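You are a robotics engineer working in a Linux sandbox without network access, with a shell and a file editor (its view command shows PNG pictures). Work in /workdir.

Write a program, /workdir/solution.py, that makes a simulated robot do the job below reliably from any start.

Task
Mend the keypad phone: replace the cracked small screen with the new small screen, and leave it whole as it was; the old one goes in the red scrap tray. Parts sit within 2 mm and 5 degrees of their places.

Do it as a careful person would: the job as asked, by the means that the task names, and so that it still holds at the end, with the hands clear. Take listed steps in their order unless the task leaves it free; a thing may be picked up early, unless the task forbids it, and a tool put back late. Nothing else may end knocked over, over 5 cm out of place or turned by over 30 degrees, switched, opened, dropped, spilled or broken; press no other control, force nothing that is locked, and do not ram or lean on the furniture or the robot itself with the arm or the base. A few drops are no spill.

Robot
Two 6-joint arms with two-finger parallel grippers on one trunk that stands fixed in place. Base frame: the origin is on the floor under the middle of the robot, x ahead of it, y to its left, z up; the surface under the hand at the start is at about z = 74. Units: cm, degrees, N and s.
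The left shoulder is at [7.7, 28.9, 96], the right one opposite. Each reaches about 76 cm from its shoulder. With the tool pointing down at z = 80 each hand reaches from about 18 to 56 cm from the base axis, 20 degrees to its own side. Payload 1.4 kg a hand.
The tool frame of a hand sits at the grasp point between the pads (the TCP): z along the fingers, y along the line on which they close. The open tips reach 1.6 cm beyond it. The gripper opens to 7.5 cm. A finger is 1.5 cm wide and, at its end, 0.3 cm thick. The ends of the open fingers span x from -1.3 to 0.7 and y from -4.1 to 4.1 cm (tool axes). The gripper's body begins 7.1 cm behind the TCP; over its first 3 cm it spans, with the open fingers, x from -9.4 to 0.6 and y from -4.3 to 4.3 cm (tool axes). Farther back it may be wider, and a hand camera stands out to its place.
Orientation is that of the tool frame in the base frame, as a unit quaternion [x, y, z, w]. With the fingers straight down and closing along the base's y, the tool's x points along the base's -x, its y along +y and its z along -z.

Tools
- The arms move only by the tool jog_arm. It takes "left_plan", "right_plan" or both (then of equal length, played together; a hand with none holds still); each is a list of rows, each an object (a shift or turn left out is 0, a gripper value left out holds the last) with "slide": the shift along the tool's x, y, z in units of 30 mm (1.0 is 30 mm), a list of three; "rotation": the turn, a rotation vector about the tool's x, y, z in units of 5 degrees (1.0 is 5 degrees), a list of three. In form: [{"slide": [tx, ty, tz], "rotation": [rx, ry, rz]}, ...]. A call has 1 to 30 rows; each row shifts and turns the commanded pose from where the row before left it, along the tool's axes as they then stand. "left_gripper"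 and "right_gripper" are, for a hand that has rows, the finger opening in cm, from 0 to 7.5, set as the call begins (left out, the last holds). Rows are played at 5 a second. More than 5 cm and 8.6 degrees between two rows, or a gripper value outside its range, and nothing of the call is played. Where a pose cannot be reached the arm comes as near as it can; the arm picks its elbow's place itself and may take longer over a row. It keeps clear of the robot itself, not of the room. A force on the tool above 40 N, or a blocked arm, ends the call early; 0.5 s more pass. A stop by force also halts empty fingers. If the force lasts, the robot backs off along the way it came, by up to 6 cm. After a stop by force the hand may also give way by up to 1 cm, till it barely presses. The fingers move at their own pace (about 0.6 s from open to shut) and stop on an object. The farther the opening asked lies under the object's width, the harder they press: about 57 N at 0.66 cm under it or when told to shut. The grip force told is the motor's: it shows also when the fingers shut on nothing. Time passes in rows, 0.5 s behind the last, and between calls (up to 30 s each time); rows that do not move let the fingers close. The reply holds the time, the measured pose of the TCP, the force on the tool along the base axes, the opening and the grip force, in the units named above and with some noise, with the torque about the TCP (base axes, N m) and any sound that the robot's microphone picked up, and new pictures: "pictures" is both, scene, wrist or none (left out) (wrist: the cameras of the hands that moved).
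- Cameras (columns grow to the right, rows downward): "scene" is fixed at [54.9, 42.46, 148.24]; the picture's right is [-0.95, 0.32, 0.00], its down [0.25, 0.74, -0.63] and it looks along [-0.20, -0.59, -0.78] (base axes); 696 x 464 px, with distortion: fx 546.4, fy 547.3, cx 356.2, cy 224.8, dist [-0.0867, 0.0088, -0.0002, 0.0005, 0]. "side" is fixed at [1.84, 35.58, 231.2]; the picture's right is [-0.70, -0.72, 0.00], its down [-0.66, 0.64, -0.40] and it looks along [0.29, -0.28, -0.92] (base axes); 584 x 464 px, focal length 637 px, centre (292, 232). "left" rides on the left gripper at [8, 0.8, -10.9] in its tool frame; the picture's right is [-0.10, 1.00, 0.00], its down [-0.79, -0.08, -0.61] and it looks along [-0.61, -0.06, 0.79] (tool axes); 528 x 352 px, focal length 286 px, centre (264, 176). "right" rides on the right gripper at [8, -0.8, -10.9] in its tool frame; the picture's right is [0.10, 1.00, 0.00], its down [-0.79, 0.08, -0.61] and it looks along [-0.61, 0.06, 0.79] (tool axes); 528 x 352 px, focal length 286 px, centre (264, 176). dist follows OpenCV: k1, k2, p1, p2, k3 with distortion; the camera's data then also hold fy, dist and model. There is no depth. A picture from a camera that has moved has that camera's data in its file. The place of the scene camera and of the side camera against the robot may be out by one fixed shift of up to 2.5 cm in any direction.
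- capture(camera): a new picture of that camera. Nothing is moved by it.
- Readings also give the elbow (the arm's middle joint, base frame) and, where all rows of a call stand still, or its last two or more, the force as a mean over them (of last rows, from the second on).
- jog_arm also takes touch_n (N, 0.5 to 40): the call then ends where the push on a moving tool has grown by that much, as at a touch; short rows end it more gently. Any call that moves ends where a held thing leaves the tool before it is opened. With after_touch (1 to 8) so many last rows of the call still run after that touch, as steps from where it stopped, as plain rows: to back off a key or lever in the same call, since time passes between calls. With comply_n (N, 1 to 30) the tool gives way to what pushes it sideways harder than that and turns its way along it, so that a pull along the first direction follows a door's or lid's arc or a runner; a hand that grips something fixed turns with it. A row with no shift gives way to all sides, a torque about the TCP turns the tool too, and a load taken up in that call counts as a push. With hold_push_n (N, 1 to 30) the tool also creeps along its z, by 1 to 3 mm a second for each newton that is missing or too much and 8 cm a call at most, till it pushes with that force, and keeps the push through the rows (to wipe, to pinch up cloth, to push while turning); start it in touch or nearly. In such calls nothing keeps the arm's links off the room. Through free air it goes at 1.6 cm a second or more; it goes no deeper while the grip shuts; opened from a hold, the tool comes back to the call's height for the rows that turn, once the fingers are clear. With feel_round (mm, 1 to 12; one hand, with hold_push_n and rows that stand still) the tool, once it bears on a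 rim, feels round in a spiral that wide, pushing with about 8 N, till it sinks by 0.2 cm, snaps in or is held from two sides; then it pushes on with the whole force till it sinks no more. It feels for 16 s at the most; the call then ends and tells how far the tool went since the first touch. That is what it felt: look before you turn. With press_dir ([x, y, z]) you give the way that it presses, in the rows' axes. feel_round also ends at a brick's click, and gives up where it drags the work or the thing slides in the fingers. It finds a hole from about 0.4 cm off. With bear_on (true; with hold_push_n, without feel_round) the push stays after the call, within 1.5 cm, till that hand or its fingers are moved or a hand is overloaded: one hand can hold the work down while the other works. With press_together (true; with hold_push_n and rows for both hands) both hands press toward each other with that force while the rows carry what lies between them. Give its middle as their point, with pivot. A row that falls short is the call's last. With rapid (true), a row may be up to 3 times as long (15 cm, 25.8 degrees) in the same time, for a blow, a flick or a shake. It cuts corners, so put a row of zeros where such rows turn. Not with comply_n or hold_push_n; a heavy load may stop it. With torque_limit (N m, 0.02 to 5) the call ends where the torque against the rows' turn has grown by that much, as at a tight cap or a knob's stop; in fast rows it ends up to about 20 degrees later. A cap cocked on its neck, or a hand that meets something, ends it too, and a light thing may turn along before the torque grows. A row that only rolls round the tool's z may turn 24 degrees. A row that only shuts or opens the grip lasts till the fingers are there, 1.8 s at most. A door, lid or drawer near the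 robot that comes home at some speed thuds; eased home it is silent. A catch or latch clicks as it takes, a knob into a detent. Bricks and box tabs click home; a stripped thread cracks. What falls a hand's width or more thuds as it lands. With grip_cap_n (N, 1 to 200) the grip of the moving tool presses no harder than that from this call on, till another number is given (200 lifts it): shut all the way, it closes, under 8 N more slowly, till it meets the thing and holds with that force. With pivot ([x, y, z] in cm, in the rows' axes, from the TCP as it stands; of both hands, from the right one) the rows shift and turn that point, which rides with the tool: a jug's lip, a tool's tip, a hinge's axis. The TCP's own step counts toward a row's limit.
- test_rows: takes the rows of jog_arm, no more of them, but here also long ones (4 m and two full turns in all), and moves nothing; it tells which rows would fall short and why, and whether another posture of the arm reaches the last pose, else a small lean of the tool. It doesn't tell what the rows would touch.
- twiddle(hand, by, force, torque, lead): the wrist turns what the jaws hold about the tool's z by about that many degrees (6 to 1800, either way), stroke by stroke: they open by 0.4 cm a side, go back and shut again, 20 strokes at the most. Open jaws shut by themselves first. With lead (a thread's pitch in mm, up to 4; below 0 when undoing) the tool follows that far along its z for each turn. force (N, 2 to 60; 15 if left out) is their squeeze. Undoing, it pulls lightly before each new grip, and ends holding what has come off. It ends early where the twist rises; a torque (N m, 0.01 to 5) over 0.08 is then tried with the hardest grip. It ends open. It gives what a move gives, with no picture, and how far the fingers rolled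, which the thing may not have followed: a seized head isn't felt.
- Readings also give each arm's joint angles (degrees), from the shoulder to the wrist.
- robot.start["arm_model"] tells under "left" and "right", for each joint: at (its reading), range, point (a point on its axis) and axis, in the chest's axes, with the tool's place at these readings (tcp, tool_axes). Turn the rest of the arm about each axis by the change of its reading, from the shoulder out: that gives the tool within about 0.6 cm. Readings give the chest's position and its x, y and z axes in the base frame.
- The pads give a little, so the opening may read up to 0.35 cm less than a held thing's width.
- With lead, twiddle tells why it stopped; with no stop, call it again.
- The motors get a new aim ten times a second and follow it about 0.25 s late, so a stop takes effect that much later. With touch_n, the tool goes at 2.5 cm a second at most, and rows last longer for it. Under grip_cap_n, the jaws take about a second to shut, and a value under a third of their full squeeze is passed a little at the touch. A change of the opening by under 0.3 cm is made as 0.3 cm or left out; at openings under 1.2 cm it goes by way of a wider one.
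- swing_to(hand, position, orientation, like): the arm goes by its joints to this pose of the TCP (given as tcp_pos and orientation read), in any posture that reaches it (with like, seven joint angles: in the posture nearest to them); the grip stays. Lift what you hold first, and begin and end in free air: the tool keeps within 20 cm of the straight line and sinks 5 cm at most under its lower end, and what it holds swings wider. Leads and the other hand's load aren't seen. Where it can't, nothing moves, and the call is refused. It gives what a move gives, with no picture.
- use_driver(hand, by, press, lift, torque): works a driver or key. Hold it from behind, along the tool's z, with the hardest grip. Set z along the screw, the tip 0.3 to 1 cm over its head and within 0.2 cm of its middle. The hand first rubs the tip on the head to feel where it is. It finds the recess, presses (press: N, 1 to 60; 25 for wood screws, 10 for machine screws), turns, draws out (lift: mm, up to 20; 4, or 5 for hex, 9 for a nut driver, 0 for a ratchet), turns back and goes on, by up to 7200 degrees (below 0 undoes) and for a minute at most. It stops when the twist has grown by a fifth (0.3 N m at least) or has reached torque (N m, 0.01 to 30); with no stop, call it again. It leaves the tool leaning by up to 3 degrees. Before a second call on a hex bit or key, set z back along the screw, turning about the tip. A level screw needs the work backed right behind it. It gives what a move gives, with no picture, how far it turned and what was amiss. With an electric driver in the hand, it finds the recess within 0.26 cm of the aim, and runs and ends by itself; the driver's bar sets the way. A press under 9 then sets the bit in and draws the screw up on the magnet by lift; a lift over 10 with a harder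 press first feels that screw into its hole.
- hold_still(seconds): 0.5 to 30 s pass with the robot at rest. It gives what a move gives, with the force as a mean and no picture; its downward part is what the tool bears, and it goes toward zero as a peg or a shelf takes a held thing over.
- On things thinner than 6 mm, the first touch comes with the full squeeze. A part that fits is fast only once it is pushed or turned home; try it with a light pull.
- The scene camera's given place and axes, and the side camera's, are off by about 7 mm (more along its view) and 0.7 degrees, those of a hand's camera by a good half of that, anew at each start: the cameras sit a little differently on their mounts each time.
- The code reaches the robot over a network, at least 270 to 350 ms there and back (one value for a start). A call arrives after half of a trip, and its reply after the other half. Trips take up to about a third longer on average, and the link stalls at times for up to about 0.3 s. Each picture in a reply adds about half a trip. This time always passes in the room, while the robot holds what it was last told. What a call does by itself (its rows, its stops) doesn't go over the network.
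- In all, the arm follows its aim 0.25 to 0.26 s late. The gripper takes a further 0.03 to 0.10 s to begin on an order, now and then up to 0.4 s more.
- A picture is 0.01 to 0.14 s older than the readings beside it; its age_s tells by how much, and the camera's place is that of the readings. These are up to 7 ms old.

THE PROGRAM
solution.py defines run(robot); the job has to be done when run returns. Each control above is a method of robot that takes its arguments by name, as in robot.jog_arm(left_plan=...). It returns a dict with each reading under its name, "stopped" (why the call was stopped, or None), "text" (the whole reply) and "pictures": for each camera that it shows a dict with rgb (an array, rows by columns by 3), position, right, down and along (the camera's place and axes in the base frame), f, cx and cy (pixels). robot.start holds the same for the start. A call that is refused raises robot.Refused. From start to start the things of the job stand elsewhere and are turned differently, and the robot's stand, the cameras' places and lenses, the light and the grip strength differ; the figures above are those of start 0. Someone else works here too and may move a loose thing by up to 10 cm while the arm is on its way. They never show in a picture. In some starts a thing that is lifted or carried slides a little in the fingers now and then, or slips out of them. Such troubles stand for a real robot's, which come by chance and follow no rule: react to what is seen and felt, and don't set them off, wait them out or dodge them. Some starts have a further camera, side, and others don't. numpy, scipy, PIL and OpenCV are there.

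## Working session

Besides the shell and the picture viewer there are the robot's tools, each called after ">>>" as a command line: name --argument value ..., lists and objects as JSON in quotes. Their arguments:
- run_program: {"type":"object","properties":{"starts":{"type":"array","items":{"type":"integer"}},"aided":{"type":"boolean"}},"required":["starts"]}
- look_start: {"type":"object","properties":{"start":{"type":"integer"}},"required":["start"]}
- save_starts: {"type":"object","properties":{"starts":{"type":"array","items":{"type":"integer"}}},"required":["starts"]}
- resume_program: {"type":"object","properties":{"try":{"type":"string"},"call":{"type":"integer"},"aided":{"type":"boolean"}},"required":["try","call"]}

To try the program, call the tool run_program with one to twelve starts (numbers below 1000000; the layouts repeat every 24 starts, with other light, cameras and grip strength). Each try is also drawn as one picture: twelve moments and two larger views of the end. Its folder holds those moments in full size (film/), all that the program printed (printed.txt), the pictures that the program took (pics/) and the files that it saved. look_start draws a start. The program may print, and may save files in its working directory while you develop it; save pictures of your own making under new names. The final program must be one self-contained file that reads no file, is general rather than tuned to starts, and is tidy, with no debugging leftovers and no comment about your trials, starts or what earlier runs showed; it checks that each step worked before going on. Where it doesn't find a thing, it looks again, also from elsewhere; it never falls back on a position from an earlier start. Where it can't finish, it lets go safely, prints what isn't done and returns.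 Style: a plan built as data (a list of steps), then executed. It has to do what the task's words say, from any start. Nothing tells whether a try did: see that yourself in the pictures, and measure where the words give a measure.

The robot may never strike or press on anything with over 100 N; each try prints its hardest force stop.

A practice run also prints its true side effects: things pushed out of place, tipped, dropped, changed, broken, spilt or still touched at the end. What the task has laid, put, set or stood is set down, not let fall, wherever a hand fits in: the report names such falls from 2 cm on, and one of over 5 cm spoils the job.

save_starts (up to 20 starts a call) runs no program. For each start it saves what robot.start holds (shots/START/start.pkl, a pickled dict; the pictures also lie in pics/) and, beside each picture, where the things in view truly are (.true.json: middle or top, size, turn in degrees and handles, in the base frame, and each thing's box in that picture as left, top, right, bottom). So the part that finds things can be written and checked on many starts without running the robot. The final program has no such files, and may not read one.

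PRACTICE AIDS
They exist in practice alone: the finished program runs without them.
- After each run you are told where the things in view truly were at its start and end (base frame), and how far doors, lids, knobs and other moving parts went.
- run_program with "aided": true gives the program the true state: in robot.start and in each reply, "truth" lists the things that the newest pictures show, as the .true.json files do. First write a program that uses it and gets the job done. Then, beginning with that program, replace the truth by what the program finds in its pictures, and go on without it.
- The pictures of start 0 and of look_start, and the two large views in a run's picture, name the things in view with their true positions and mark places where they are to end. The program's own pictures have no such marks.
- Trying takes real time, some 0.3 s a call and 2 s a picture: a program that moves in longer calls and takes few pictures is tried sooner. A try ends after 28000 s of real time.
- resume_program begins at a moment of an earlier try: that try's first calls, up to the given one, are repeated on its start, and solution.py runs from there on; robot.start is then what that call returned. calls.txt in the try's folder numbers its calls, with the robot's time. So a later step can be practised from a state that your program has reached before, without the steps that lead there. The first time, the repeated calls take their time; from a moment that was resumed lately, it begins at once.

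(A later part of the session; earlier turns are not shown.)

>>> run_program --starts '[16,20,21,22,15,19]' --aided true

```text
start 16: the program ran to its end; ended at 343 s after 207 calls; force stops 0; side effects: none; picture: runs/018_start16/film.png
truly, at the start (base frame, cm): new small screen middle [56.2, 22.8, 75.3], turned -76.0 degrees; steel carrier middle [51.0, 4.0, 76.9], turned -90.0 degrees; keypad middle [48.4, 4.0, 77.4], turned -90.0 degrees; keypad phone body middle [51.0, 4.0, 76.3], turned -90.0 degrees; blue phone cover middle [51.0, 4.0, 77.0], turned -90.0 degrees; cracked small screen middle [53.6, 4.0, 76.8], turned -90.0 degrees; red scrap tray top [48.7, -14.0, 74.4], turned -79.0 degrees; red scrap tray middle [48.7, -14.0, 74.5], turned -79.0 degrees; phone clamp middle [51.0, 4.0, 75.2], turned -90.0 degrees; blue parts tray middle [56.2, 22.8, 74.5], turned -76.0 degrees
truly, at the end (base frame, cm): new small screen middle [53.6, 4.0, 76.8], turned -90.0 degrees; steel carrier middle [51.0, 4.0, 76.9], turned -90.0 degrees; keypad middle [48.4, 4.0, 77.4], turned -90.0 degrees; keypad phone body middle [51.0, 4.0, 76.3], turned -90.0 degrees; blue phone cover middle [51.0, 4.0, 77.0], turned -90.0 degrees; cracked small screen middle [49.1, -14.4, 74.6], turned -71.0 degrees; red scrap tray top [48.7, -14.0, 74.4], turned -79.0 degrees; red scrap tray middle [48.7, -14.0, 74.5], turned -79.0 degrees; blue parts tray middle [56.2, 22.8, 74.5], turned -76.0 degrees; phone clamp middle [51.0, 4.0, 75.2], turned -90.0 degrees
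injected drop cover 0.61
take the cover off: dropped
injected drop carrier 0.89
take the carrier off with the keypad on it: dropped
injected drop cracked screen 0.30
put the cracked screen in the scrap tray: dropped
The phone is mended.

start 20: the program ran to its end; ended at 392 s after 234 calls; force stops 0; side effects: none; picture: runs/018_start20/film.png
truly, at the start (base frame, cm): new small screen middle [43.9, 15.8, 75.3], turned -73.0 degrees; steel carrier middle [51.0, -6.0, 76.9], turned -90.0 degrees; keypad middle [48.4, -6.0, 77.4], turned -90.0 degrees; keypad phone body middle [51.0, -6.0, 76.3], turned -90.0 degrees; blue phone cover middle [51.0, -6.0, 77.0], turned -90.0 degrees; cracked small screen middle [53.6, -6.0, 76.8], turned -90.0 degrees; red scrap tray top [48.6, -31.1, 74.4], turned -62.0 degrees; red scrap tray middle [48.6, -31.1, 74.5], turned -62.0 degrees; phone clamp middle [51.0, -6.0, 75.2], turned -90.0 degrees; blue parts tray middle [43.9, 15.8, 74.5], turned -73.0 degrees
truly, at the end (base frame, cm): new small screen middle [53.6, -6.0, 76.8], turned -90.0 degrees; steel carrier middle [51.0, -6.0, 76.9], turned -90.0 degrees; keypad middle [48.4, -6.0, 77.4], turned -90.0 degrees; keypad phone body middle [51.0, -6.0, 76.3], turned -90.0 degrees; blue phone cover middle [51.0, -6.0, 77.0], turned -90.0 degrees; cracked small screen middle [49.1, -30.5, 74.6], turned -89.0 degrees; red scrap tray top [48.6, -31.1, 74.4], turned -62.0 degrees; blue parts tray middle [43.9, 15.8, 74.5], turned -73.0 degrees; red scrap tray middle [48.6, -31.1, 74.5], turned -62.0 degrees; phone clamp middle [51.0, -6.0, 75.2], turned -90.0 degrees
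injected drop cover 0.63
take the cover off: dropped
injected drop cracked screen 0.69
put the cracked screen in the scrap tray: dropped
injected drop new screen 0.01
fit the new screen: dropped
fit the new screen: the new screen is not where it was
injected drop carrier 0.07
put the carrier and the keypad back: dropped
The phone is mended.

start 21: the program ran to its end; ended at 357 s after 219 calls; force stops 0; side effects: none; picture: runs/018_start21/film.png
truly, at the start (base frame, cm): new small screen middle [47.5, 23.8, 75.3], turned -72.0 degrees; steel carrier middle [51.0, 4.0, 76.9], turned -90.0 degrees; keypad middle [48.4, 4.0, 77.4], turned -90.0 degrees; keypad phone body middle [51.0, 4.0, 76.3], turned -90.0 degrees; blue phone cover middle [51.0, 4.0, 77.0], turned -90.0 degrees; cracked small screen middle [53.6, 4.0, 76.8], turned -90.0 degrees; red scrap tray top [51.9, -21.3, 74.4], turned -76.0 degrees; blue parts tray middle [47.5, 23.8, 74.5], turned -72.0 degrees; red scrap tray middle [51.9, -21.3, 74.5], turned -76.0 degrees; phone clamp middle [51.0, 4.0, 75.2], turned -90.0 degrees
truly, at the end (base frame, cm): new small screen middle [53.6, 4.0, 76.8], turned -90.0 degrees; steel carrier middle [51.0, 4.0, 76.9], turned -90.0 degrees; keypad middle [48.4, 4.0, 77.4], turned -90.0 degrees; keypad phone body middle [51.0, 4.0, 76.3], turned -90.0 degrees; blue phone cover middle [51.0, 4.0, 77.0], turned -90.0 degrees; cracked small screen middle [51.9, -21.6, 74.6], turned -79.0 degrees; red scrap tray top [51.9, -21.3, 74.4], turned -76.0 degrees; blue parts tray middle [47.5, 23.8, 74.5], turned -72.0 degrees; red scrap tray middle [51.9, -21.3, 74.5], turned -76.0 degrees; phone clamp middle [51.0, 4.0, 75.2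], turned -90.0 degrees
injected drop cover 0.01
take the cover off: dropped
The phone is mended.

start 22: the program ran to its end; ended at 411 s after 261 calls; force stops 0; side effects: none; picture: runs/018_start22/film.png
truly, at the start (base frame, cm): new small screen middle [50.6, 20.0, 75.3], turned -123.0 degrees; steel carrier middle [51.0, -6.0, 76.9], turned -90.0 degrees; keypad middle [48.4, -6.0, 77.4], turned -90.0 degrees; keypad phone body middle [51.0, -6.0, 76.3], turned -90.0 degrees; blue phone cover middle [51.0, -6.0, 77.0], turned -90.0 degrees; cracked small screen middle [53.6, -6.0, 76.8], turned -90.0 degrees; red scrap tray top [52.0, -25.3, 74.4], turned -91.0 degrees; red scrap tray middle [52.0, -25.3, 74.5], turned -91.0 degrees; phone clamp middle [51.0, -6.0, 75.2], turned -90.0 degrees; blue parts tray middle [50.6, 20.0, 74.5], turned -123.0 degrees
truly, at the end (base frame, cm): new small screen middle [53.6, -6.0, 76.8], turned -90.0 degrees; steel carrier middle [51.0, -6.0, 76.9], turned -90.0 degrees; keypad middle [48.4, -6.0, 77.4], turned -90.0 degrees; keypad phone body middle [51.0, -6.0, 76.3], turned -90.0 degrees; blue phone cover middle [51.0, -6.0, 77.0], turned -90.0 degrees; cracked small screen middle [52.0, -25.4, 74.6], turned -85.0 degrees; red scrap tray top [52.0, -25.3, 74.4], turned -91.0 degrees; red scrap tray middle [52.0, -25.3, 74.5], turned -91.0 degrees; blue parts tray middle [50.6, 20.0, 74.5], turned -123.0 degrees; phone clamp middle [51.0, -6.0, 75.2], turned -90.0 degrees
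injected drop cracked screen 0.74
put the cracked screen in the scrap tray: dropped
injected drop new screen 0.01
fit the new screen: dropped
injected drop carrier 0.46
put the carrier and the keypad back: dropped
injected drop cover 0.96
put the cover back: dropped
The phone is mended.

start 15: the program ran to its end; ended at 308 s after 200 calls; force stops 0; side effects: none; picture: runs/018_start15/film.png
truly, at the start (base frame, cm): new small screen middle [50.4, 33.0, 75.3], turned -94.0 degrees; steel carrier middle [56.0, 14.0, 76.9], turned -90.0 degrees; keypad middle [53.4, 14.0, 77.4], turned -90.0 degrees; keypad phone body middle [56.0, 14.0, 76.3], turned -90.0 degrees; blue phone cover middle [56.0, 14.0, 77.0], turned -90.0 degrees; cracked small screen middle [58.6, 14.0, 76.8], turned -90.0 degrees; red scrap tray top [51.2, -8.2, 74.4], turned -73.0 degrees; blue parts tray middle [50.4, 33.0, 74.5], turned -94.0 degrees; phone clamp middle [56.0, 14.0, 75.2], turned -90.0 degrees; red scrap tray middle [51.2, -8.2, 74.5], turned -73.0 degrees
truly, at the end (base frame, cm): new small screen middle [58.6, 14.0, 76.8], turned -90.0 degrees; steel carrier middle [56.0, 14.0, 77.0], turned -90.0 degrees; keypad middle [53.4, 14.0, 77.4], turned -90.0 degrees; keypad phone body middle [56.0, 14.0, 76.3], turned -90.0 degrees; blue phone cover middle [56.0, 14.0, 77.0], turned -90.0 degrees; cracked small screen middle [51.2, -8.1, 74.6], turned -66.0 degrees; red scrap tray top [51.2, -8.2, 74.4], turned -73.0 degrees; blue parts tray middle [50.4, 33.0, 74.5], turned -94.0 degrees; red scrap tray middle [51.2, -8.2, 74.5], turned -73.0 degrees; phone clamp middle [56.0, 14.0, 75.2], turned -90.0 degrees
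injected drop cracked screen 0.67
put the cracked screen in the scrap tray: dropped
The phone is mended.

start 19: the program ran to its end; ended at 539 s after 302 calls; force stops 1, the hardest at 44 N; side effects: none; picture: runs/018_start19/film.png
truly, at the start (base frame, cm): new small screen middle [44.9, 39.1, 75.3], turned -118.0 degrees; steel carrier middle [51.0, 14.0, 76.9], turned -90.0 degrees; keypad middle [48.4, 14.0, 77.4], turned -90.0 degrees; keypad phone body middle [51.0, 14.0, 76.3], turned -90.0 degrees; blue phone cover middle [51.0, 14.0, 77.0], turned -90.0 degrees; cracked small screen middle [53.6, 14.0, 76.8], turned -90.0 degrees; red scrap tray top [54.5, -3.9, 74.4], turned -82.0 degrees; blue parts tray middle [44.9, 39.1, 74.5], turned -118.0 degrees; phone clamp middle [51.0, 14.0, 75.2], turned -90.0 degrees; red scrap tray middle [54.5, -3.9, 74.5], turned -82.0 degrees; keypad phone leaflet middle [78.1, 21.2, 87.3], turned -88.0 degrees
truly, at the end (base frame, cm): new small screen middle [53.6, 14.0, 76.8], turned -90.0 degrees; steel carrier middle [51.0, 14.0, 76.9], turned -90.0 degrees; keypad middle [48.4, 14.0, 77.4], turned -90.0 degrees; keypad phone body middle [51.0, 14.0, 76.3], turned -90.0 degrees; blue phone cover middle [51.0, 14.0, 77.0], turned -90.0 degrees; cracked small screen middle [54.6, -3.8, 74.6], turned -67.0 degrees; red scrap tray top [54.5, -3.9, 74.4], turned -82.0 degrees; blue parts tray middle [44.9, 39.1, 74.5], turned -118.0 degrees; phone clamp middle [51.0, 14.0, 75.2], turned -90.0 degrees; red scrap tray middle [54.5, -3.9, 74.5], turned -82.0 degrees
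injected drop cover 0.22
take the cover off: dropped
injected drop cracked screen 0.77
put the cracked screen in the scrap tray: dropped
put the cracked screen in the scrap tray: the right hand was stopped: stopped in row 4 (right hand): the force on the tool passed its limit at 44 N (the readings are from after the stop); the commanded pose is now the measured one
put the cracked screen in the scrap tray: the cracked screen is not where it was
The phone is mended.
```

```bash
cd /workdir && ls && wc -l src/* && grep -n -B25 -A15 "passed its limit" runs/018_start19/trace.txt | cut -c1-260
```

```text
__pycache__
dev
final.py
lay.py
mk.sh
pics
runs
shots
solution.py
src
start0
   97 src/a_geom.py
  245 src/b_vision.py
  159 src/c_hand.py
   72 src/d_models.py
  434 src/e_job.py
 1007 total
113-#154 INJECTED DROP cracked screen 0.77 0.0
114-#154 !!TROUBLE dropped
115-#155 == find cracked screen left
116-#157 spot left cracked screen [40.25  3.25 74.    0.  ]
117-#159 spot left cracked screen [40.25  3.25 74.    0.  ]
118-#159 see cracked screen 1.00 tip [ -1.18   1.54   6.93   0.35  -0.19 -39.08] at [40.15  3.15 73.95 -0.08  0.09  0.58] true [39.5, 3.4, 74.2] 0.0 0
119-#159 see cracked screen 1.00 tip [ -1.17   1.55   6.93   0.26  -0.15 -39.12] at [40.16  3.15 73.96 -0.    0.    0.6 ] true [39.5, 3.4, 74.2] 0.0 0
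120-#159 == pick right cracked screen 
121-#159 == find cracked screen right
122-#162 spot right cracked screen [40.   3.5 74.   6. ]
123-#164 spot right cracked screen [39.75  2.5  75.2   6.  ]
124-#164 see cracked screen 0.91 tip [-1.3  -0.96  6.19  0.24  1.23 41.42] at [40.12  3.02 74.81  0.34 -1.42  3.86] true [39.5, 3.4, 74.2] 0.0 0
125-#164 see cracked screen 0.94 tip [-1.36 -0.92  6.08  0.09  0.14 40.84] at [40.01  2.93 74.74 -0.   -0.    4.2 ] true [39.5, 3.4, 74.2] 0.0 0
126-#166 see cracked screen 0.99 tip [ 0.04  0.3   3.78  0.04 -0.08  0.84] at [40.01  2.7  74.73 -0.   -0.01  3.86] true [39.5, 3.4, 74.2] 0.0 0
127-#168 see cracked screen 0.99 tip [-0.2   0.13  1.17 -0.04  0.22  0.31] at [40.01  2.7  74.73 -0.   -0.    3.86] true [39.5, 3.4, 74.2] 0.0 0
128-#170 see cracked screen 1.00 tip [-0.08  0.18  0.55  0.01 -0.02  0.3 ] at [40.01  2.69 74.73 -0.   -0.    3.86] true [39.5, 3.4, 74.2] 0.0 0
129-#172 see cracked screen 1.00 tip [-0.02  0.2   0.54  0.18  0.13  0.15] at [40.01  2.69 74.73  0.   -0.    3.86] true [39.5, 3.4, 74.2] 0.0 0
130-#174 see cracked screen 0.98 tip [0.03 0.22 0.49 0.48 0.01 0.12] at [40.    2.68 74.73  0.   -0.    3.88] true [39.5, 3.4, 74.2] 0.0 0
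131-#176 see cracked screen 0.95 tip [ 0.11  0.25  0.45  0.87 -0.07  0.12] at [40.    2.68 74.72 -0.    0.    3.87] true [39.5, 3.4, 74.2] 0.0 0
132-#178 see cracked screen 1.00 tip [ 0.13  0.28  0.45  1.22 -0.55  0.2 ] at [40.01  2.68 74.72 -0.    0.    3.87] true [39.5, 3.4, 74.2] 0.0 0
133-#180 see cracked screen 0.97 tip [ 0.2   0.31  0.44  0.89 -0.36  0.16] at [40.    2.68 74.72 -0.    0.    3.89] true [39.5, 3.4, 74.2] 0.0 0
134-#182 see cracked screen 0.93 tip [ 0.32  0.35  0.4   0.62 -0.53  0.26] at [39.99  2.67 74.71 -0.    0.    3.88] true [39.5, 3.4, 74.2] 0.0 0
135-#184 see cracked screen 0.99 tip [ 0.34  0.39  0.41  0.81 -0.85  0.2 ] at [39.99  2.68 74.71 -0.    0.01  3.87] true [39.5, 3.4, 74.2] 0.0 0
136-#186 see cracked screen 1.00 tip [ 0.35  0.42  0.46  0.43 -0.42  0.1 ] at [39.98  2.66 74.7  -0.    0.01  3.87] true [39.5, 3.4, 74.2] 0.0 0
137-#188 see cracked screen 1.00 tip [ 0.37  0.45  0.45  1.01 -0.81 -0.21] at [39.99  2.65 74.7  -0.    0.01  3.87] true [39.5, 3.4, 74.2] 0.0 0
138:#189    TEXT ['stopped in row 4 (right hand): the force on the tool passed its limit at 44 N (the reading'] [-2.6, -2.4, 14.9]
139:#189 !!TROUBLE the right hand was stopped: stopped in row 4 (right hand): the force on the tool passed its limit at 44 N (the readings are from after the stop); the commanded pose is now the measured one
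140-#189 == pick right cracked screen 
141-#191 see cracked screen 0.58 tip [-1.78 -1.22  2.65 -1.16  0.99 -0.41] at [41.28  3.47 74.7   0.    0.01  4.18] true [39.5, 3.4, 74.3] 0.0 0
142-#193 see cracked screen 0.54 tip [ 0.01 -0.21  1.1  -0.24 -0.01 -0.07] at [41.28  3.47 74.7   0.    0.01  4.18] true [39.5, 3.4, 74.3] 0.0 0
143-#193 !!TROUBLE the cracked screen is not where it was
144-#193 == find cracked screen right
145-#195 spot right cracked screen [40.5   4.25 75.2   6.  ]
146-#197 spot right cracked screen [41.25  5.   74.    6.  ]
147-#197 see cracked screen 0.92 tip [-0.18 -0.07  5.1  -0.46  3.1  41.62] at [40.3   3.7  75.55  1.41 -2.58  3.97] true [39.5, 3.4, 74.3] 0.0 0
148-#197 see cracked screen 0.83 tip [-0.24 -0.04  4.86 -0.01  0.4  40.4 ] at [40.04  3.53 75.66 -0.   -0.    5.05] true [39.5, 3.4, 74.3] 0.0 0
149-#197 == pick right cracked screen 
150-#199 see cracked screen 0.88 tip [0.14 0.07 3.69 0.07 0.   0.82] at [40.06  3.37 75.65  0.   -0.01  4.49] true [39.5, 3.4, 74.3] 0.0 0
151-#201 see cracked screen 0.92 tip [-0.07 -0.05  1.22  0.1   0.31  0.59] at [40.06  3.37 75.65  0.   -0.01  4.49] true [39.5, 3.4, 74.3] 0.0 0
152-#203 see cracked screen 0.94 tip [ 0.04 -0.04  0.09 -0.1   0.21  0.09] at [40.06  3.37 75.65  0.   -0.01  4.49] true [39.5, 3.4, 74.3] 0.0 0
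153-#204 grip 3.08 31.1
154-#206 held cracked screen 0.92  [-0.09  0.01  0.06  0.09 -0.27  0.34] w 3.08 true [39.5, 3.4, 75.0] 0.0 0
```

```bash
cd /workdir && cat src/e_job.py
```

```text
# ---------------------------------------------------------------- the job

GOOD_FIT, SURE_FIT = 0.55, 0.85
JUST_SEEN = spread(0.03, 0.03, 0.01, 0.03, 0.03, 0.1)
NEAR_SEAT = spread(0.2, 0.2, 0.2, 2, 2, 2)
LEFT_THERE = spread(1, 1, 0.03, 0.05, 0.05, 3)
ANYWHERE = spread(2, 2, 1, 8, 8, 8)
YAWS, SCALES = (-8, -4, 0, 4, 8), (0.88, 0.94, 1, 1.06, 1.12)
SMALL_SCAN = 8, [(0, 0, 0)], [1]
WIDE_SCAN = 36, [(0, 0, yaw) for yaw in YAWS], SCALES
TILT_SCAN = 36, [(*lean, yaw) for lean in ((0, 0), (-15, 0), (15, 0), (0, -12), (0, 12)) for yaw in YAWS], SCALES
FREE_HEIGHT = TABLE + 7
AT_EASE = 50  # degrees of elbow bend
TRIES = 8


class Thing:
    """Something on the bench; `levels` are the heights over the bench at which it is sought."""

    def __init__(self, name, model, levels=(0,)):
        self.name, self.model, self.levels = name, model, levels
        self.place, self.seen_by, self.lost = None, None, False

    def covers(self, points, margin=0.0):
        return (np.abs(apply(inv(self.place), points)[..., :2]) < self.model.extent() + margin).all(-1)

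    def missing(self):
        """Mark the thing as one to look for, and return the trouble to raise."""
        self.lost = True
        return Trouble(f"the {self.name} is not where it was")


class Part(Thing):
    """A part of the phone. `seat` is its pose in the clamp and `grip` that of the fingertips on it.
    From `entry` over the seat it begins to slide in, and `clearance` over it it is free to move across."""

    def __init__(self, name, model, seat, grip, leeway, width, entry, clearance, seated=True):
        super().__init__(name, model, levels=(0, 1.2, 2.5, 3.5))
        self.seat, self.grip, self.leeway, self.width = seat, grip, leeway, width
        self.entry, self.clearance = entry, clearance
        self.seated, self.holder, self.held = seated, None, None


class Job:
    def __init__(self, robot):
        self.hands = [Hand(robot, side) for side in ("left", "right")]
        self.worker, self.active = self.hands[0], list(self.hands)
        self.bare = np.zeros(BENCH.shape[:2], bool)
        self.clamp, self.tray = Thing("phone", clamp_model()), Thing("scrap tray", tray_model())
        screen = dict(seat=flat(2.6, 0, 2.5), grip=flat(-0.4, 0, 0.24), leeway=0.13, width=3.1, entry=0.15, clearance=1.0)
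        carrier = carrier_model().add(keypad_model(), (-2.6, 0, 0.6))
        self.parts = {
            "old": Part("cracked screen", screen_model(CRACKED_GLASS), **screen),
            "new": Part("new screen", screen_model(GOOD_GLASS), **screen, seated=False),
            "carrier": Part("carrier", carrier, up(2.5), flat(-0.8, 0, 0.37), 0.06, 4.0, 0.25, 1.3),
            "cover": Part("cover", cover_model(), up(2.45), flat(-0.4, 0, 0.4), 0.2, 4.7, 0.4, 1.8),
        }
        self.parts["new"].model.rows = self.parts["old"].model.rows  # what is learnt of one screen holds for both
        self.things = self.clamp, self.tray, *self.parts.values()

    def hands_from(self, first):
        return sorted(self.hands, key=lambda hand: hand is not first)

    # ---- seeing

    def update_places(self):
        for part in self.parts.values():
            if part.holder:
                part.place = part.holder.tip() @ part.held
            elif part.seated and self.clamp.place is not None:
                part.place = self.clamp.place @ part.seat

    def seat_error(self, part):
        return to_vector(inv(self.clamp.place @ part.seat) @ part.place)

    def fits(self, hand, view, thing, doubt, scan=SMALL_SCAN, unsure=None):
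        """Fit a thing in the picture near its known place; tells whether it is there.
        The phone is fitted with the parts that sit in it, but for one whose seating is unsure."""
        self.update_places()
        model = Model().add(thing.model, (0, 0, 0))
        for part in self.parts.values():
            if part.seated and thing is self.clamp:
                model.add(part.model, part.seat[:3, 3], edges=part is not unsure)
        held = [(part.model, inv(hand.camera()) @ part.place) for part in self.parts.values() if part.holder]
        place, share = hand.sight(view, model, thing.place, doubt, held, scan)
        if share > GOOD_FIT:
            self.update_places()
            thing.place, thing.seen_by = place, hand
        return share > GOOD_FIT

    def see(self, hand, view, thing, *args, **options):
        if not self.fits(hand, view, thing, *args, **options):
            raise thing.missing()

    def see_held(self, hand, part):
        """Measure how the part sits in the fingers, where it may have slid. Returns the picture,
        or None if the part cannot be made out in it."""
        if hand.width < part.width - 1:
            raise Trouble(f"the {part.name} has left the fingers")
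        view = hand.look()
        expected = inv(hand.mount) @ TIP @ part.held
        fits = [view.refine(part.model, expected, expected, spread(0.06, 0.04, 0.06, 0.2, 0.6, 0.2), reaches=(4, 3, 2, 2))]
        if fits[0][2] < 0.7:
            guesses = (view.scan(part.model, expected @ pose(R=turn("y", pitch)), 24) for pitch in (0, -6, 6, -14, 14))
            fits += [view.refine(part.model, guess, expected, spread(0.5, 0.1, 0.5, 3, 8, 3)) for guess in guesses]
        T, _, share = max(fits, key=lambda fit: fit[2] + 0.2 * (fit is fits[0] and fit[2] > GOOD_FIT))
        if share < GOOD_FIT:
            return None
        part.held = inv(TIP) @ hand.mount @ T
        return view

    def spot_in(self, hand, view, thing):
        """Search the whole picture for a thing by its colours; returns a rough place or None."""
        twins = [self.parts["old"], self.parts["new"]]
        twin = twins[thing is twins[0]] if thing in twins else None
        allowed = True if twin is None or twin.place is None else ~twin.covers(BENCH + (0, 0, twin.place[2, 3]), 1.0)
        place, score = max((view.search(hand.camera(), thing.model, TABLE + level, allowed) for level in thing.levels), key=lambda hit: hit[1])
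        return place if score > 0.3 else None

    def identify(self, hand, view, thing):
        """Confirm a thing by its edges where its colours show, and measure how it lies."""
        before, thing.place = thing.place, self.spot_in(hand, view, thing)
        loose = isinstance(thing, Part)
        found = thing.place is not None and self.fits(hand, view, thing, *((ANYWHERE, TILT_SCAN) if loose else (4 * LEFT_THERE, WIDE_SCAN)))
        if found and loose and tilt_of(thing.place) < 3:
            thing.place = levelled(thing.place, thing.place[2, 3])
            found = self.fits(hand, view, thing, LEFT_THERE + spread(0, 0, 0.5, 0, 0, 0))
        if not found:
            thing.place = before
        return found

    def find(self, thing, first):
        """Look for a thing: near where it was, then all over the bench, and with either hand."""
        for hand in self.hands_from(first):
            stations = [] if thing.place is None else [(levelled(thing.place, TABLE), height) for height in (12, 18)]
            stations += [(flat(x, hand.sign * y, TABLE), 19) for x, y in ((50, 12), (50, 30), (37, 4), (39, 22))]
            for target, height in stations:
                view = self.look_at(hand, target, height)
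                rough = view and self.spot_in(hand, view, thing)
                view = rough is not None and self.look_at(hand, rough, 3 + 1.1 * thing.model.extent()[0])
                if view and self.identify(hand, view, thing):
                    thing.lost = False
                    return
        raise Trouble(f"the {thing.name} is not to be seen")

    def locate(self, hand, thing):
        """Each arm's readings err in their own way, so a hand has to have seen for itself what it works on."""
        if thing.seen_by is not hand:
            self.find(thing, hand)

    def look_at(self, hand, target, height, opening=OPEN):
        """A picture from this height over the target, or from as near there as the arm gets."""
        viewpoint = hand.viewpoint(target, max(height, FREE_HEIGHT - target[2, 3]))
        if viewpoint is None:
            return None
        self.take_turn(hand)
        with suppress(Trouble):
            hand.travel(viewpoint, FREE_HEIGHT, grip=opening)
        return hand.look()

    def map_bench(self, hand, near):
        """Note where the mat is bare around this point."""
        if view := self.look_at(hand, flat(*near, TABLE), 17, opening=1.5):
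            like = view.from_above(hand.camera(), MAT, TABLE, np.nan)
            self.bare = np.where(np.isnan(like), self.bare, like > 0.25)

    def free_spot(self, part, hands, near):
        """The place on the bare mat, closest to `near`, at which these hands can work on the part."""
        bare = self.bare.copy()
        for thing in self.things:
            if thing is not part and thing.place is not None:
                bare &= ~thing.covers(BENCH + (0, 0, TABLE), 0.5)
        size = 2 * ((part.model.extent() + (1.0, 2.0)) / CELL).astype(int) + 1
        spots = BENCH[cv2.blur(np.float32(bare), tuple(size[::-1]), borderType=cv2.BORDER_CONSTANT) > 0.99][::7]
        for x, y, _ in spots[np.argsort(norm(spots[:, :2] - near, axis=1))][:300]:
            if all(hand.ease(flat(x - 1, y, TABLE) @ part.grip, flat(x + 1, y, TABLE) @ part.grip) > AT_EASE + 10 for hand in hands):
                return flat(x, y, TABLE)
        raise Trouble(f"there is no free place for the {part.name}")

    # ---- handling

    def take_turn(self, hand):
        """Move the other hand out of the way."""
        for other in self.active:
            if other is not hand:
                other.travel(flat(28, other.sign * 28, TABLE + 20), FREE_HEIGHT)
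        self.active = [hand]

    def see_part(self, hand, part, *args, **options):
        """Measure a part that is about to be taken; a seated one is measured by way of the phone."""
        view = hand.look()
        self.see(hand, view, self.clamp if part.seated else part, *args, **options)
        self.update_places()
        return view

    def pick(self, hand, part, grip):
        """Close the fingers on the part's sides, just over the phone's rim if it sits in it, and lift it."""
        self.locate(hand, self.clamp if part.seated else part)
        self.update_places()
        self.take_turn(hand)
        opening = part.width + 1.1
        hand.travel(up(3.5) @ part.place @ grip, FREE_HEIGHT, grip=opening)
        self.see_part(hand, part, LEFT_THERE + NEAR_SEAT * (tilt_of(part.place) > 2), WIDE_SCAN)
        hand.go(up(1.2) @ part.place @ grip, step=0.6)
        self.see_part(hand, part, JUST_SEEN)
        for _ in range(14):
            hand.go(up(0.4) @ part.place @ grip, part.place @ grip, step=0.4)
            view = self.see_part(hand, part, JUST_SEEN, unsure=part)
            if (np.abs(inv(part.place @ grip) @ hand.tip())[:3, 3] < (0.4, 0.25, part.leeway)).all():
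                if part.seated and hand is self.worker:
                    view.learn(part.model, inv(hand.camera()) @ part.place)
                hand.grip(0, grip_cap_n=30)
                if abs(hand.width - part.width) < 0.15:
                    break
                hand.grip(opening)
                grip = up(0.04 if hand.width > part.width else -0.04) @ grip
        else:
            raise Trouble(f"the fingers get no hold of the {part.name}")
        part.holder, part.held, part.seated = hand, inv(hand.tip()) @ part.place, False
        hand.go(up(part.clearance) @ hand.tip(), step=0.4)
        self.see_held(hand, part)

    def carry(self, hand, part, goal):
        """Take the held part across, just high enough to clear the phone, to a pose."""
        tip = goal @ inv(part.held)
        hand.travel(tip, TABLE + part.seat[2, 3] + part.clearance + (tip - goal)[2, 3])
        return self.see_held(hand, part)

    def let_go(self, hand, part, gap):
        part.place, part.holder = hand.tip() @ part.held, None
        hand.grip(part.width + gap)
        hand.go(up(1.0) @ hand.tip(), up(3.5) @ hand.tip(), step=0.8)

    def set_down(self, hand, part, spot):
        """Lower the held part till it touches, let go, and see where it has come to lie."""
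        if not hand.ease(spot @ inv(part.held), up(3) @ spot @ inv(part.held)):
            part.held = inv(part.grip)
        self.carry(hand, part, up(1.5) @ spot)
        for touch in 4, 6, 9:  # the joints' friction may be mistaken for a light touch
            hand.go(up(-0.9) @ spot @ inv(part.held), step=0.2, pressing=True, touch_n=touch)
            self.see_held(hand, part)
            self.update_places()
            if part.place[2, 3] < spot[2, 3] + 0.5:
                break
        else:
            self.bare &= ~part.covers(BENCH + (0, 0, TABLE))
            raise Trouble(f"something is in the way of the {part.name}")
        hand.go(up(0.15) @ hand.tip())
        self.let_go(hand, part, 1.0)
        part.place = levelled(part.place, spot[2, 3])
        self.see(hand, hand.look(), part, LEFT_THERE + spread(0, 0, 0.1, 0, 0, 0), WIDE_SCAN)

    def fetch(self, hand, part):
        """Get a part into this hand. If it lies out of easy reach, it is first moved to the middle
        of the bench, with the other hand or with a steeper or flatter grip."""

        def ease(way):
            helper, grip = way
            return min(helper.ease(part.place @ grip, up(3.5) @ part.place @ grip), AT_EASE)

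        self.update_places()
        ways = [(helper, part.grip @ pose(R=turn("y", lean))) for lean in (0, 20, -15) for helper in self.hands_from(hand)]
        helper, grip = (self.worker, part.grip) if part.seated else max(ways, key=ease)
        if helper is not hand or not np.allclose(grip, part.grip):
            near = (36, 0) if helper is not hand else (36, hand.sign * 12)
            self.map_bench(helper, near)
            spot = self.free_spot(part, [hand, helper], near)
            self.pick(helper, part, grip)
            self.set_down(helper, part, spot)
        self.pick(hand, part, part.grip)

    def insert(self, hand, part):
        """Line the held part up over its seat, press it in, and try again a little aside if it catches on a rim."""

        def measure(view, *args):
            if view is None:
                raise Trouble(f"the {part.name} has turned in the fingers")
            self.see(hand, view, self.clamp, *args)
            return self.seat_error(part)

        def move(*offsets, **options):
            hand.go(*(self.clamp.place @ part.seat @ offset @ inv(part.held) for offset in offsets), **options)
            return measure(self.see_held(hand, part), JUST_SEEN)

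        beside = flat(-1, 5.5 * hand.sign, part.clearance)
        measure(self.carry(hand, part, self.clamp.place @ part.seat @ beside), LEFT_THERE, WIDE_SCAN)
        move(up(part.clearance), step=0.8)
        for count, aside in enumerate((0, 0, -0.08, 0.08, 0, -0.14, 0.14, 0)):
            inside = part.entry * (0.5 + 0.05 * count)
            for _ in range(6):
                miss = move(flat(aside, 0, part.entry + 0.25), step=0.3)
                if norm(miss[:2] - (aside, 0)) < 0.07 and abs(miss[5]) < 0.7:
                    break
            miss = move(flat(aside, 0, -0.25), step=0.12, pressing=True)
            if miss[2] >= inside and norm(miss[:2]) < 0.12:
                miss = move(flat(aside, 0, -0.55), step=0.12, pressing=True)
            if miss[2] < inside:
                return
        raise Trouble(f"the {part.name} does not go into its seat")

    def check_seat(self, hand, part, height):
        """See that the part sits in its place, no more than `height` too high."""
        view = hand.look()
        self.see(hand, view, self.clamp, JUST_SEEN, unsure=part)
        self.update_places()
        part.seated = False
        self.see(hand, view, part, NEAR_SEAT)
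        miss = self.seat_error(part)
        part.seated = bool(norm(miss[:2]) < 0.15 and miss[2] < part.entry * 0.6 and norm(miss[3:]) < 2.5)
        if not part.seated or miss[2] > height:
            raise Trouble(f"the {part.name} does not sit right")

    def regroup(self):
        """After a trouble: empty the hands, and look for what has been lost sight of."""
        self.update_places()
        for part in self.parts.values():
            if hand := part.holder:
                hand.play([STILL] * 4)
                if hand.width < part.width - 1:
                    part.holder, part.lost = None, True
                else:
                    self.set_down(hand, part, self.free_spot(part, [hand], (36, hand.sign * 8)))
        for thing in self.things:
            if thing.lost:
                self.find(thing, self.active[0])

    def retire(self):
        """Put down what is still held, and take both hands clear."""
        for part in self.parts.values():
            if hand := part.holder:
                hand.play(hand.rows_to(up(-4) @ hand.tip(), 0.2) if hand.ease(up(-4) @ hand.tip()) else [], touch_n=4)
                hand.grip(part.width + 1.2)
        with suppress(Trouble):
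            self.take_turn(None)

    # ---- the steps of the plan; each does what is still to be done of it

    def survey(self):
        ease = {}
        for hand, thing in zip(self.hands, (self.parts["new"], self.tray)):
            self.find(self.clamp, hand)
            ease[hand] = hand.ease(self.clamp.place @ self.parts["new"].seat)
            self.find(thing, hand)
        self.worker = max(ease, key=ease.get)

    def put_aside(self, name):
        part, near = self.parts[name], (36, self.worker.sign * 14)
        if part.seated or self.clamp.covers(part.place[:3, 3], 3.0):
            self.locate(self.worker, self.clamp)
            self.map_bench(self.worker, near)
            spot = self.free_spot(part, [self.worker], near)
            self.fetch(self.worker, part)
            self.set_down(self.worker, part, spot)

    def scrap(self, name):
        part, tray = self.parts[name], self.tray

        def over_tray(hand, height):
            return flat(*tray.place[:2, 3], TABLE + height, np.clip(hand.bearing(tray.place), -45, 45))

        if part.seated or not tray.covers(part.place[:3, 3], -3.0):
            hand = max(self.hands_from(self.worker), key=lambda hand: min(hand.ease(over_tray(hand, 3.5)), AT_EASE))
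            self.locate(hand, tray)
            self.fetch(hand, part)
            view = self.carry(hand, part, over_tray(hand, 3.5)) or hand.look()
            if not (self.fits(hand, view, tray, LEFT_THERE, WIDE_SCAN) or self.identify(hand, view, tray)):
                raise tray.missing()
            self.set_down(hand, part, over_tray(hand, 0.4))
        if not tray.covers(part.place[:3, 3], -3.0):
            raise Trouble(f"the {part.name} is not in the {tray.name}")

    def fit(self, name):
        part, hand = self.parts[name], self.worker
        if not part.seated:
            self.locate(hand, self.clamp)
            self.fetch(hand, part)
            self.insert(hand, part)
            self.let_go(hand, part, 0.5)
            part.seated = True
            self.check_seat(hand, part, part.entry)

    def snap_shut(self, name):
        part, hand = self.parts[name], self.worker
        self.fit(name)
        bridge = part.seat @ flat(0.15, 0, 1.1)
        self.take_turn(hand)
        hand.travel(up(2.5) @ self.clamp.place @ bridge, FREE_HEIGHT, grip=0)
        hand.grip(0)
        self.see(hand, hand.look(), self.clamp, LEFT_THERE, WIDE_SCAN, unsure=part)
        for lift in 0.8, 0.3:
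            hand.go(up(lift) @ self.clamp.place @ bridge, step=0.4)
            self.see(hand, hand.look(), self.clamp, JUST_SEEN, unsure=part)
        for push in 18, 22, 26, 30:
            hand.play([STILL] * 5, hold_push_n=push, press_dir=list(hand.tool()[:3, :3].T @ (0, 0, -1.0)))
            if "snap" in hand.reply["text"]:
                break
        for lift in 2.5, 2.0:
            hand.go(up(lift) @ self.clamp.place @ bridge, step=0.6)
        hand.grip(OPEN)
        self.check_seat(hand, part, 0.06)


PLAN = [
    ("find the phone, the scrap tray and the new screen", Job.survey),
    ("take the cover off", Job.put_aside, "cover"),
    ("take the carrier off with the keypad on it", Job.put_aside, "carrier"),
    ("put the cracked screen in the scrap tray", Job.scrap, "old"),
    ("fit the new screen", Job.fit, "new"),
    ("put the carrier and the keypad back", Job.fit, "carrier"),
    ("put the cover back", Job.fit, "cover"),
    ("press the cover home", Job.snap_shut, "cover"),
]


def attempt(job, title, step, *arguments):
    """Do one step of the plan, regrouping after each trouble; tells whether it got done."""
    for _ in range(TRIES):
        try:
            job.regroup()
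            step(job, *arguments)
            return True
        except Trouble as trouble:
            print(f"{title}: {trouble}")
    return False


def run(robot):
    job, steps = Job(robot), list(PLAN)
    while steps and attempt(job, *steps[0]):
        steps.pop(0)
    job.retire()
    print("Not done: " + "; ".join(title for title, *_ in steps) if steps else "The phone is mended.")
```

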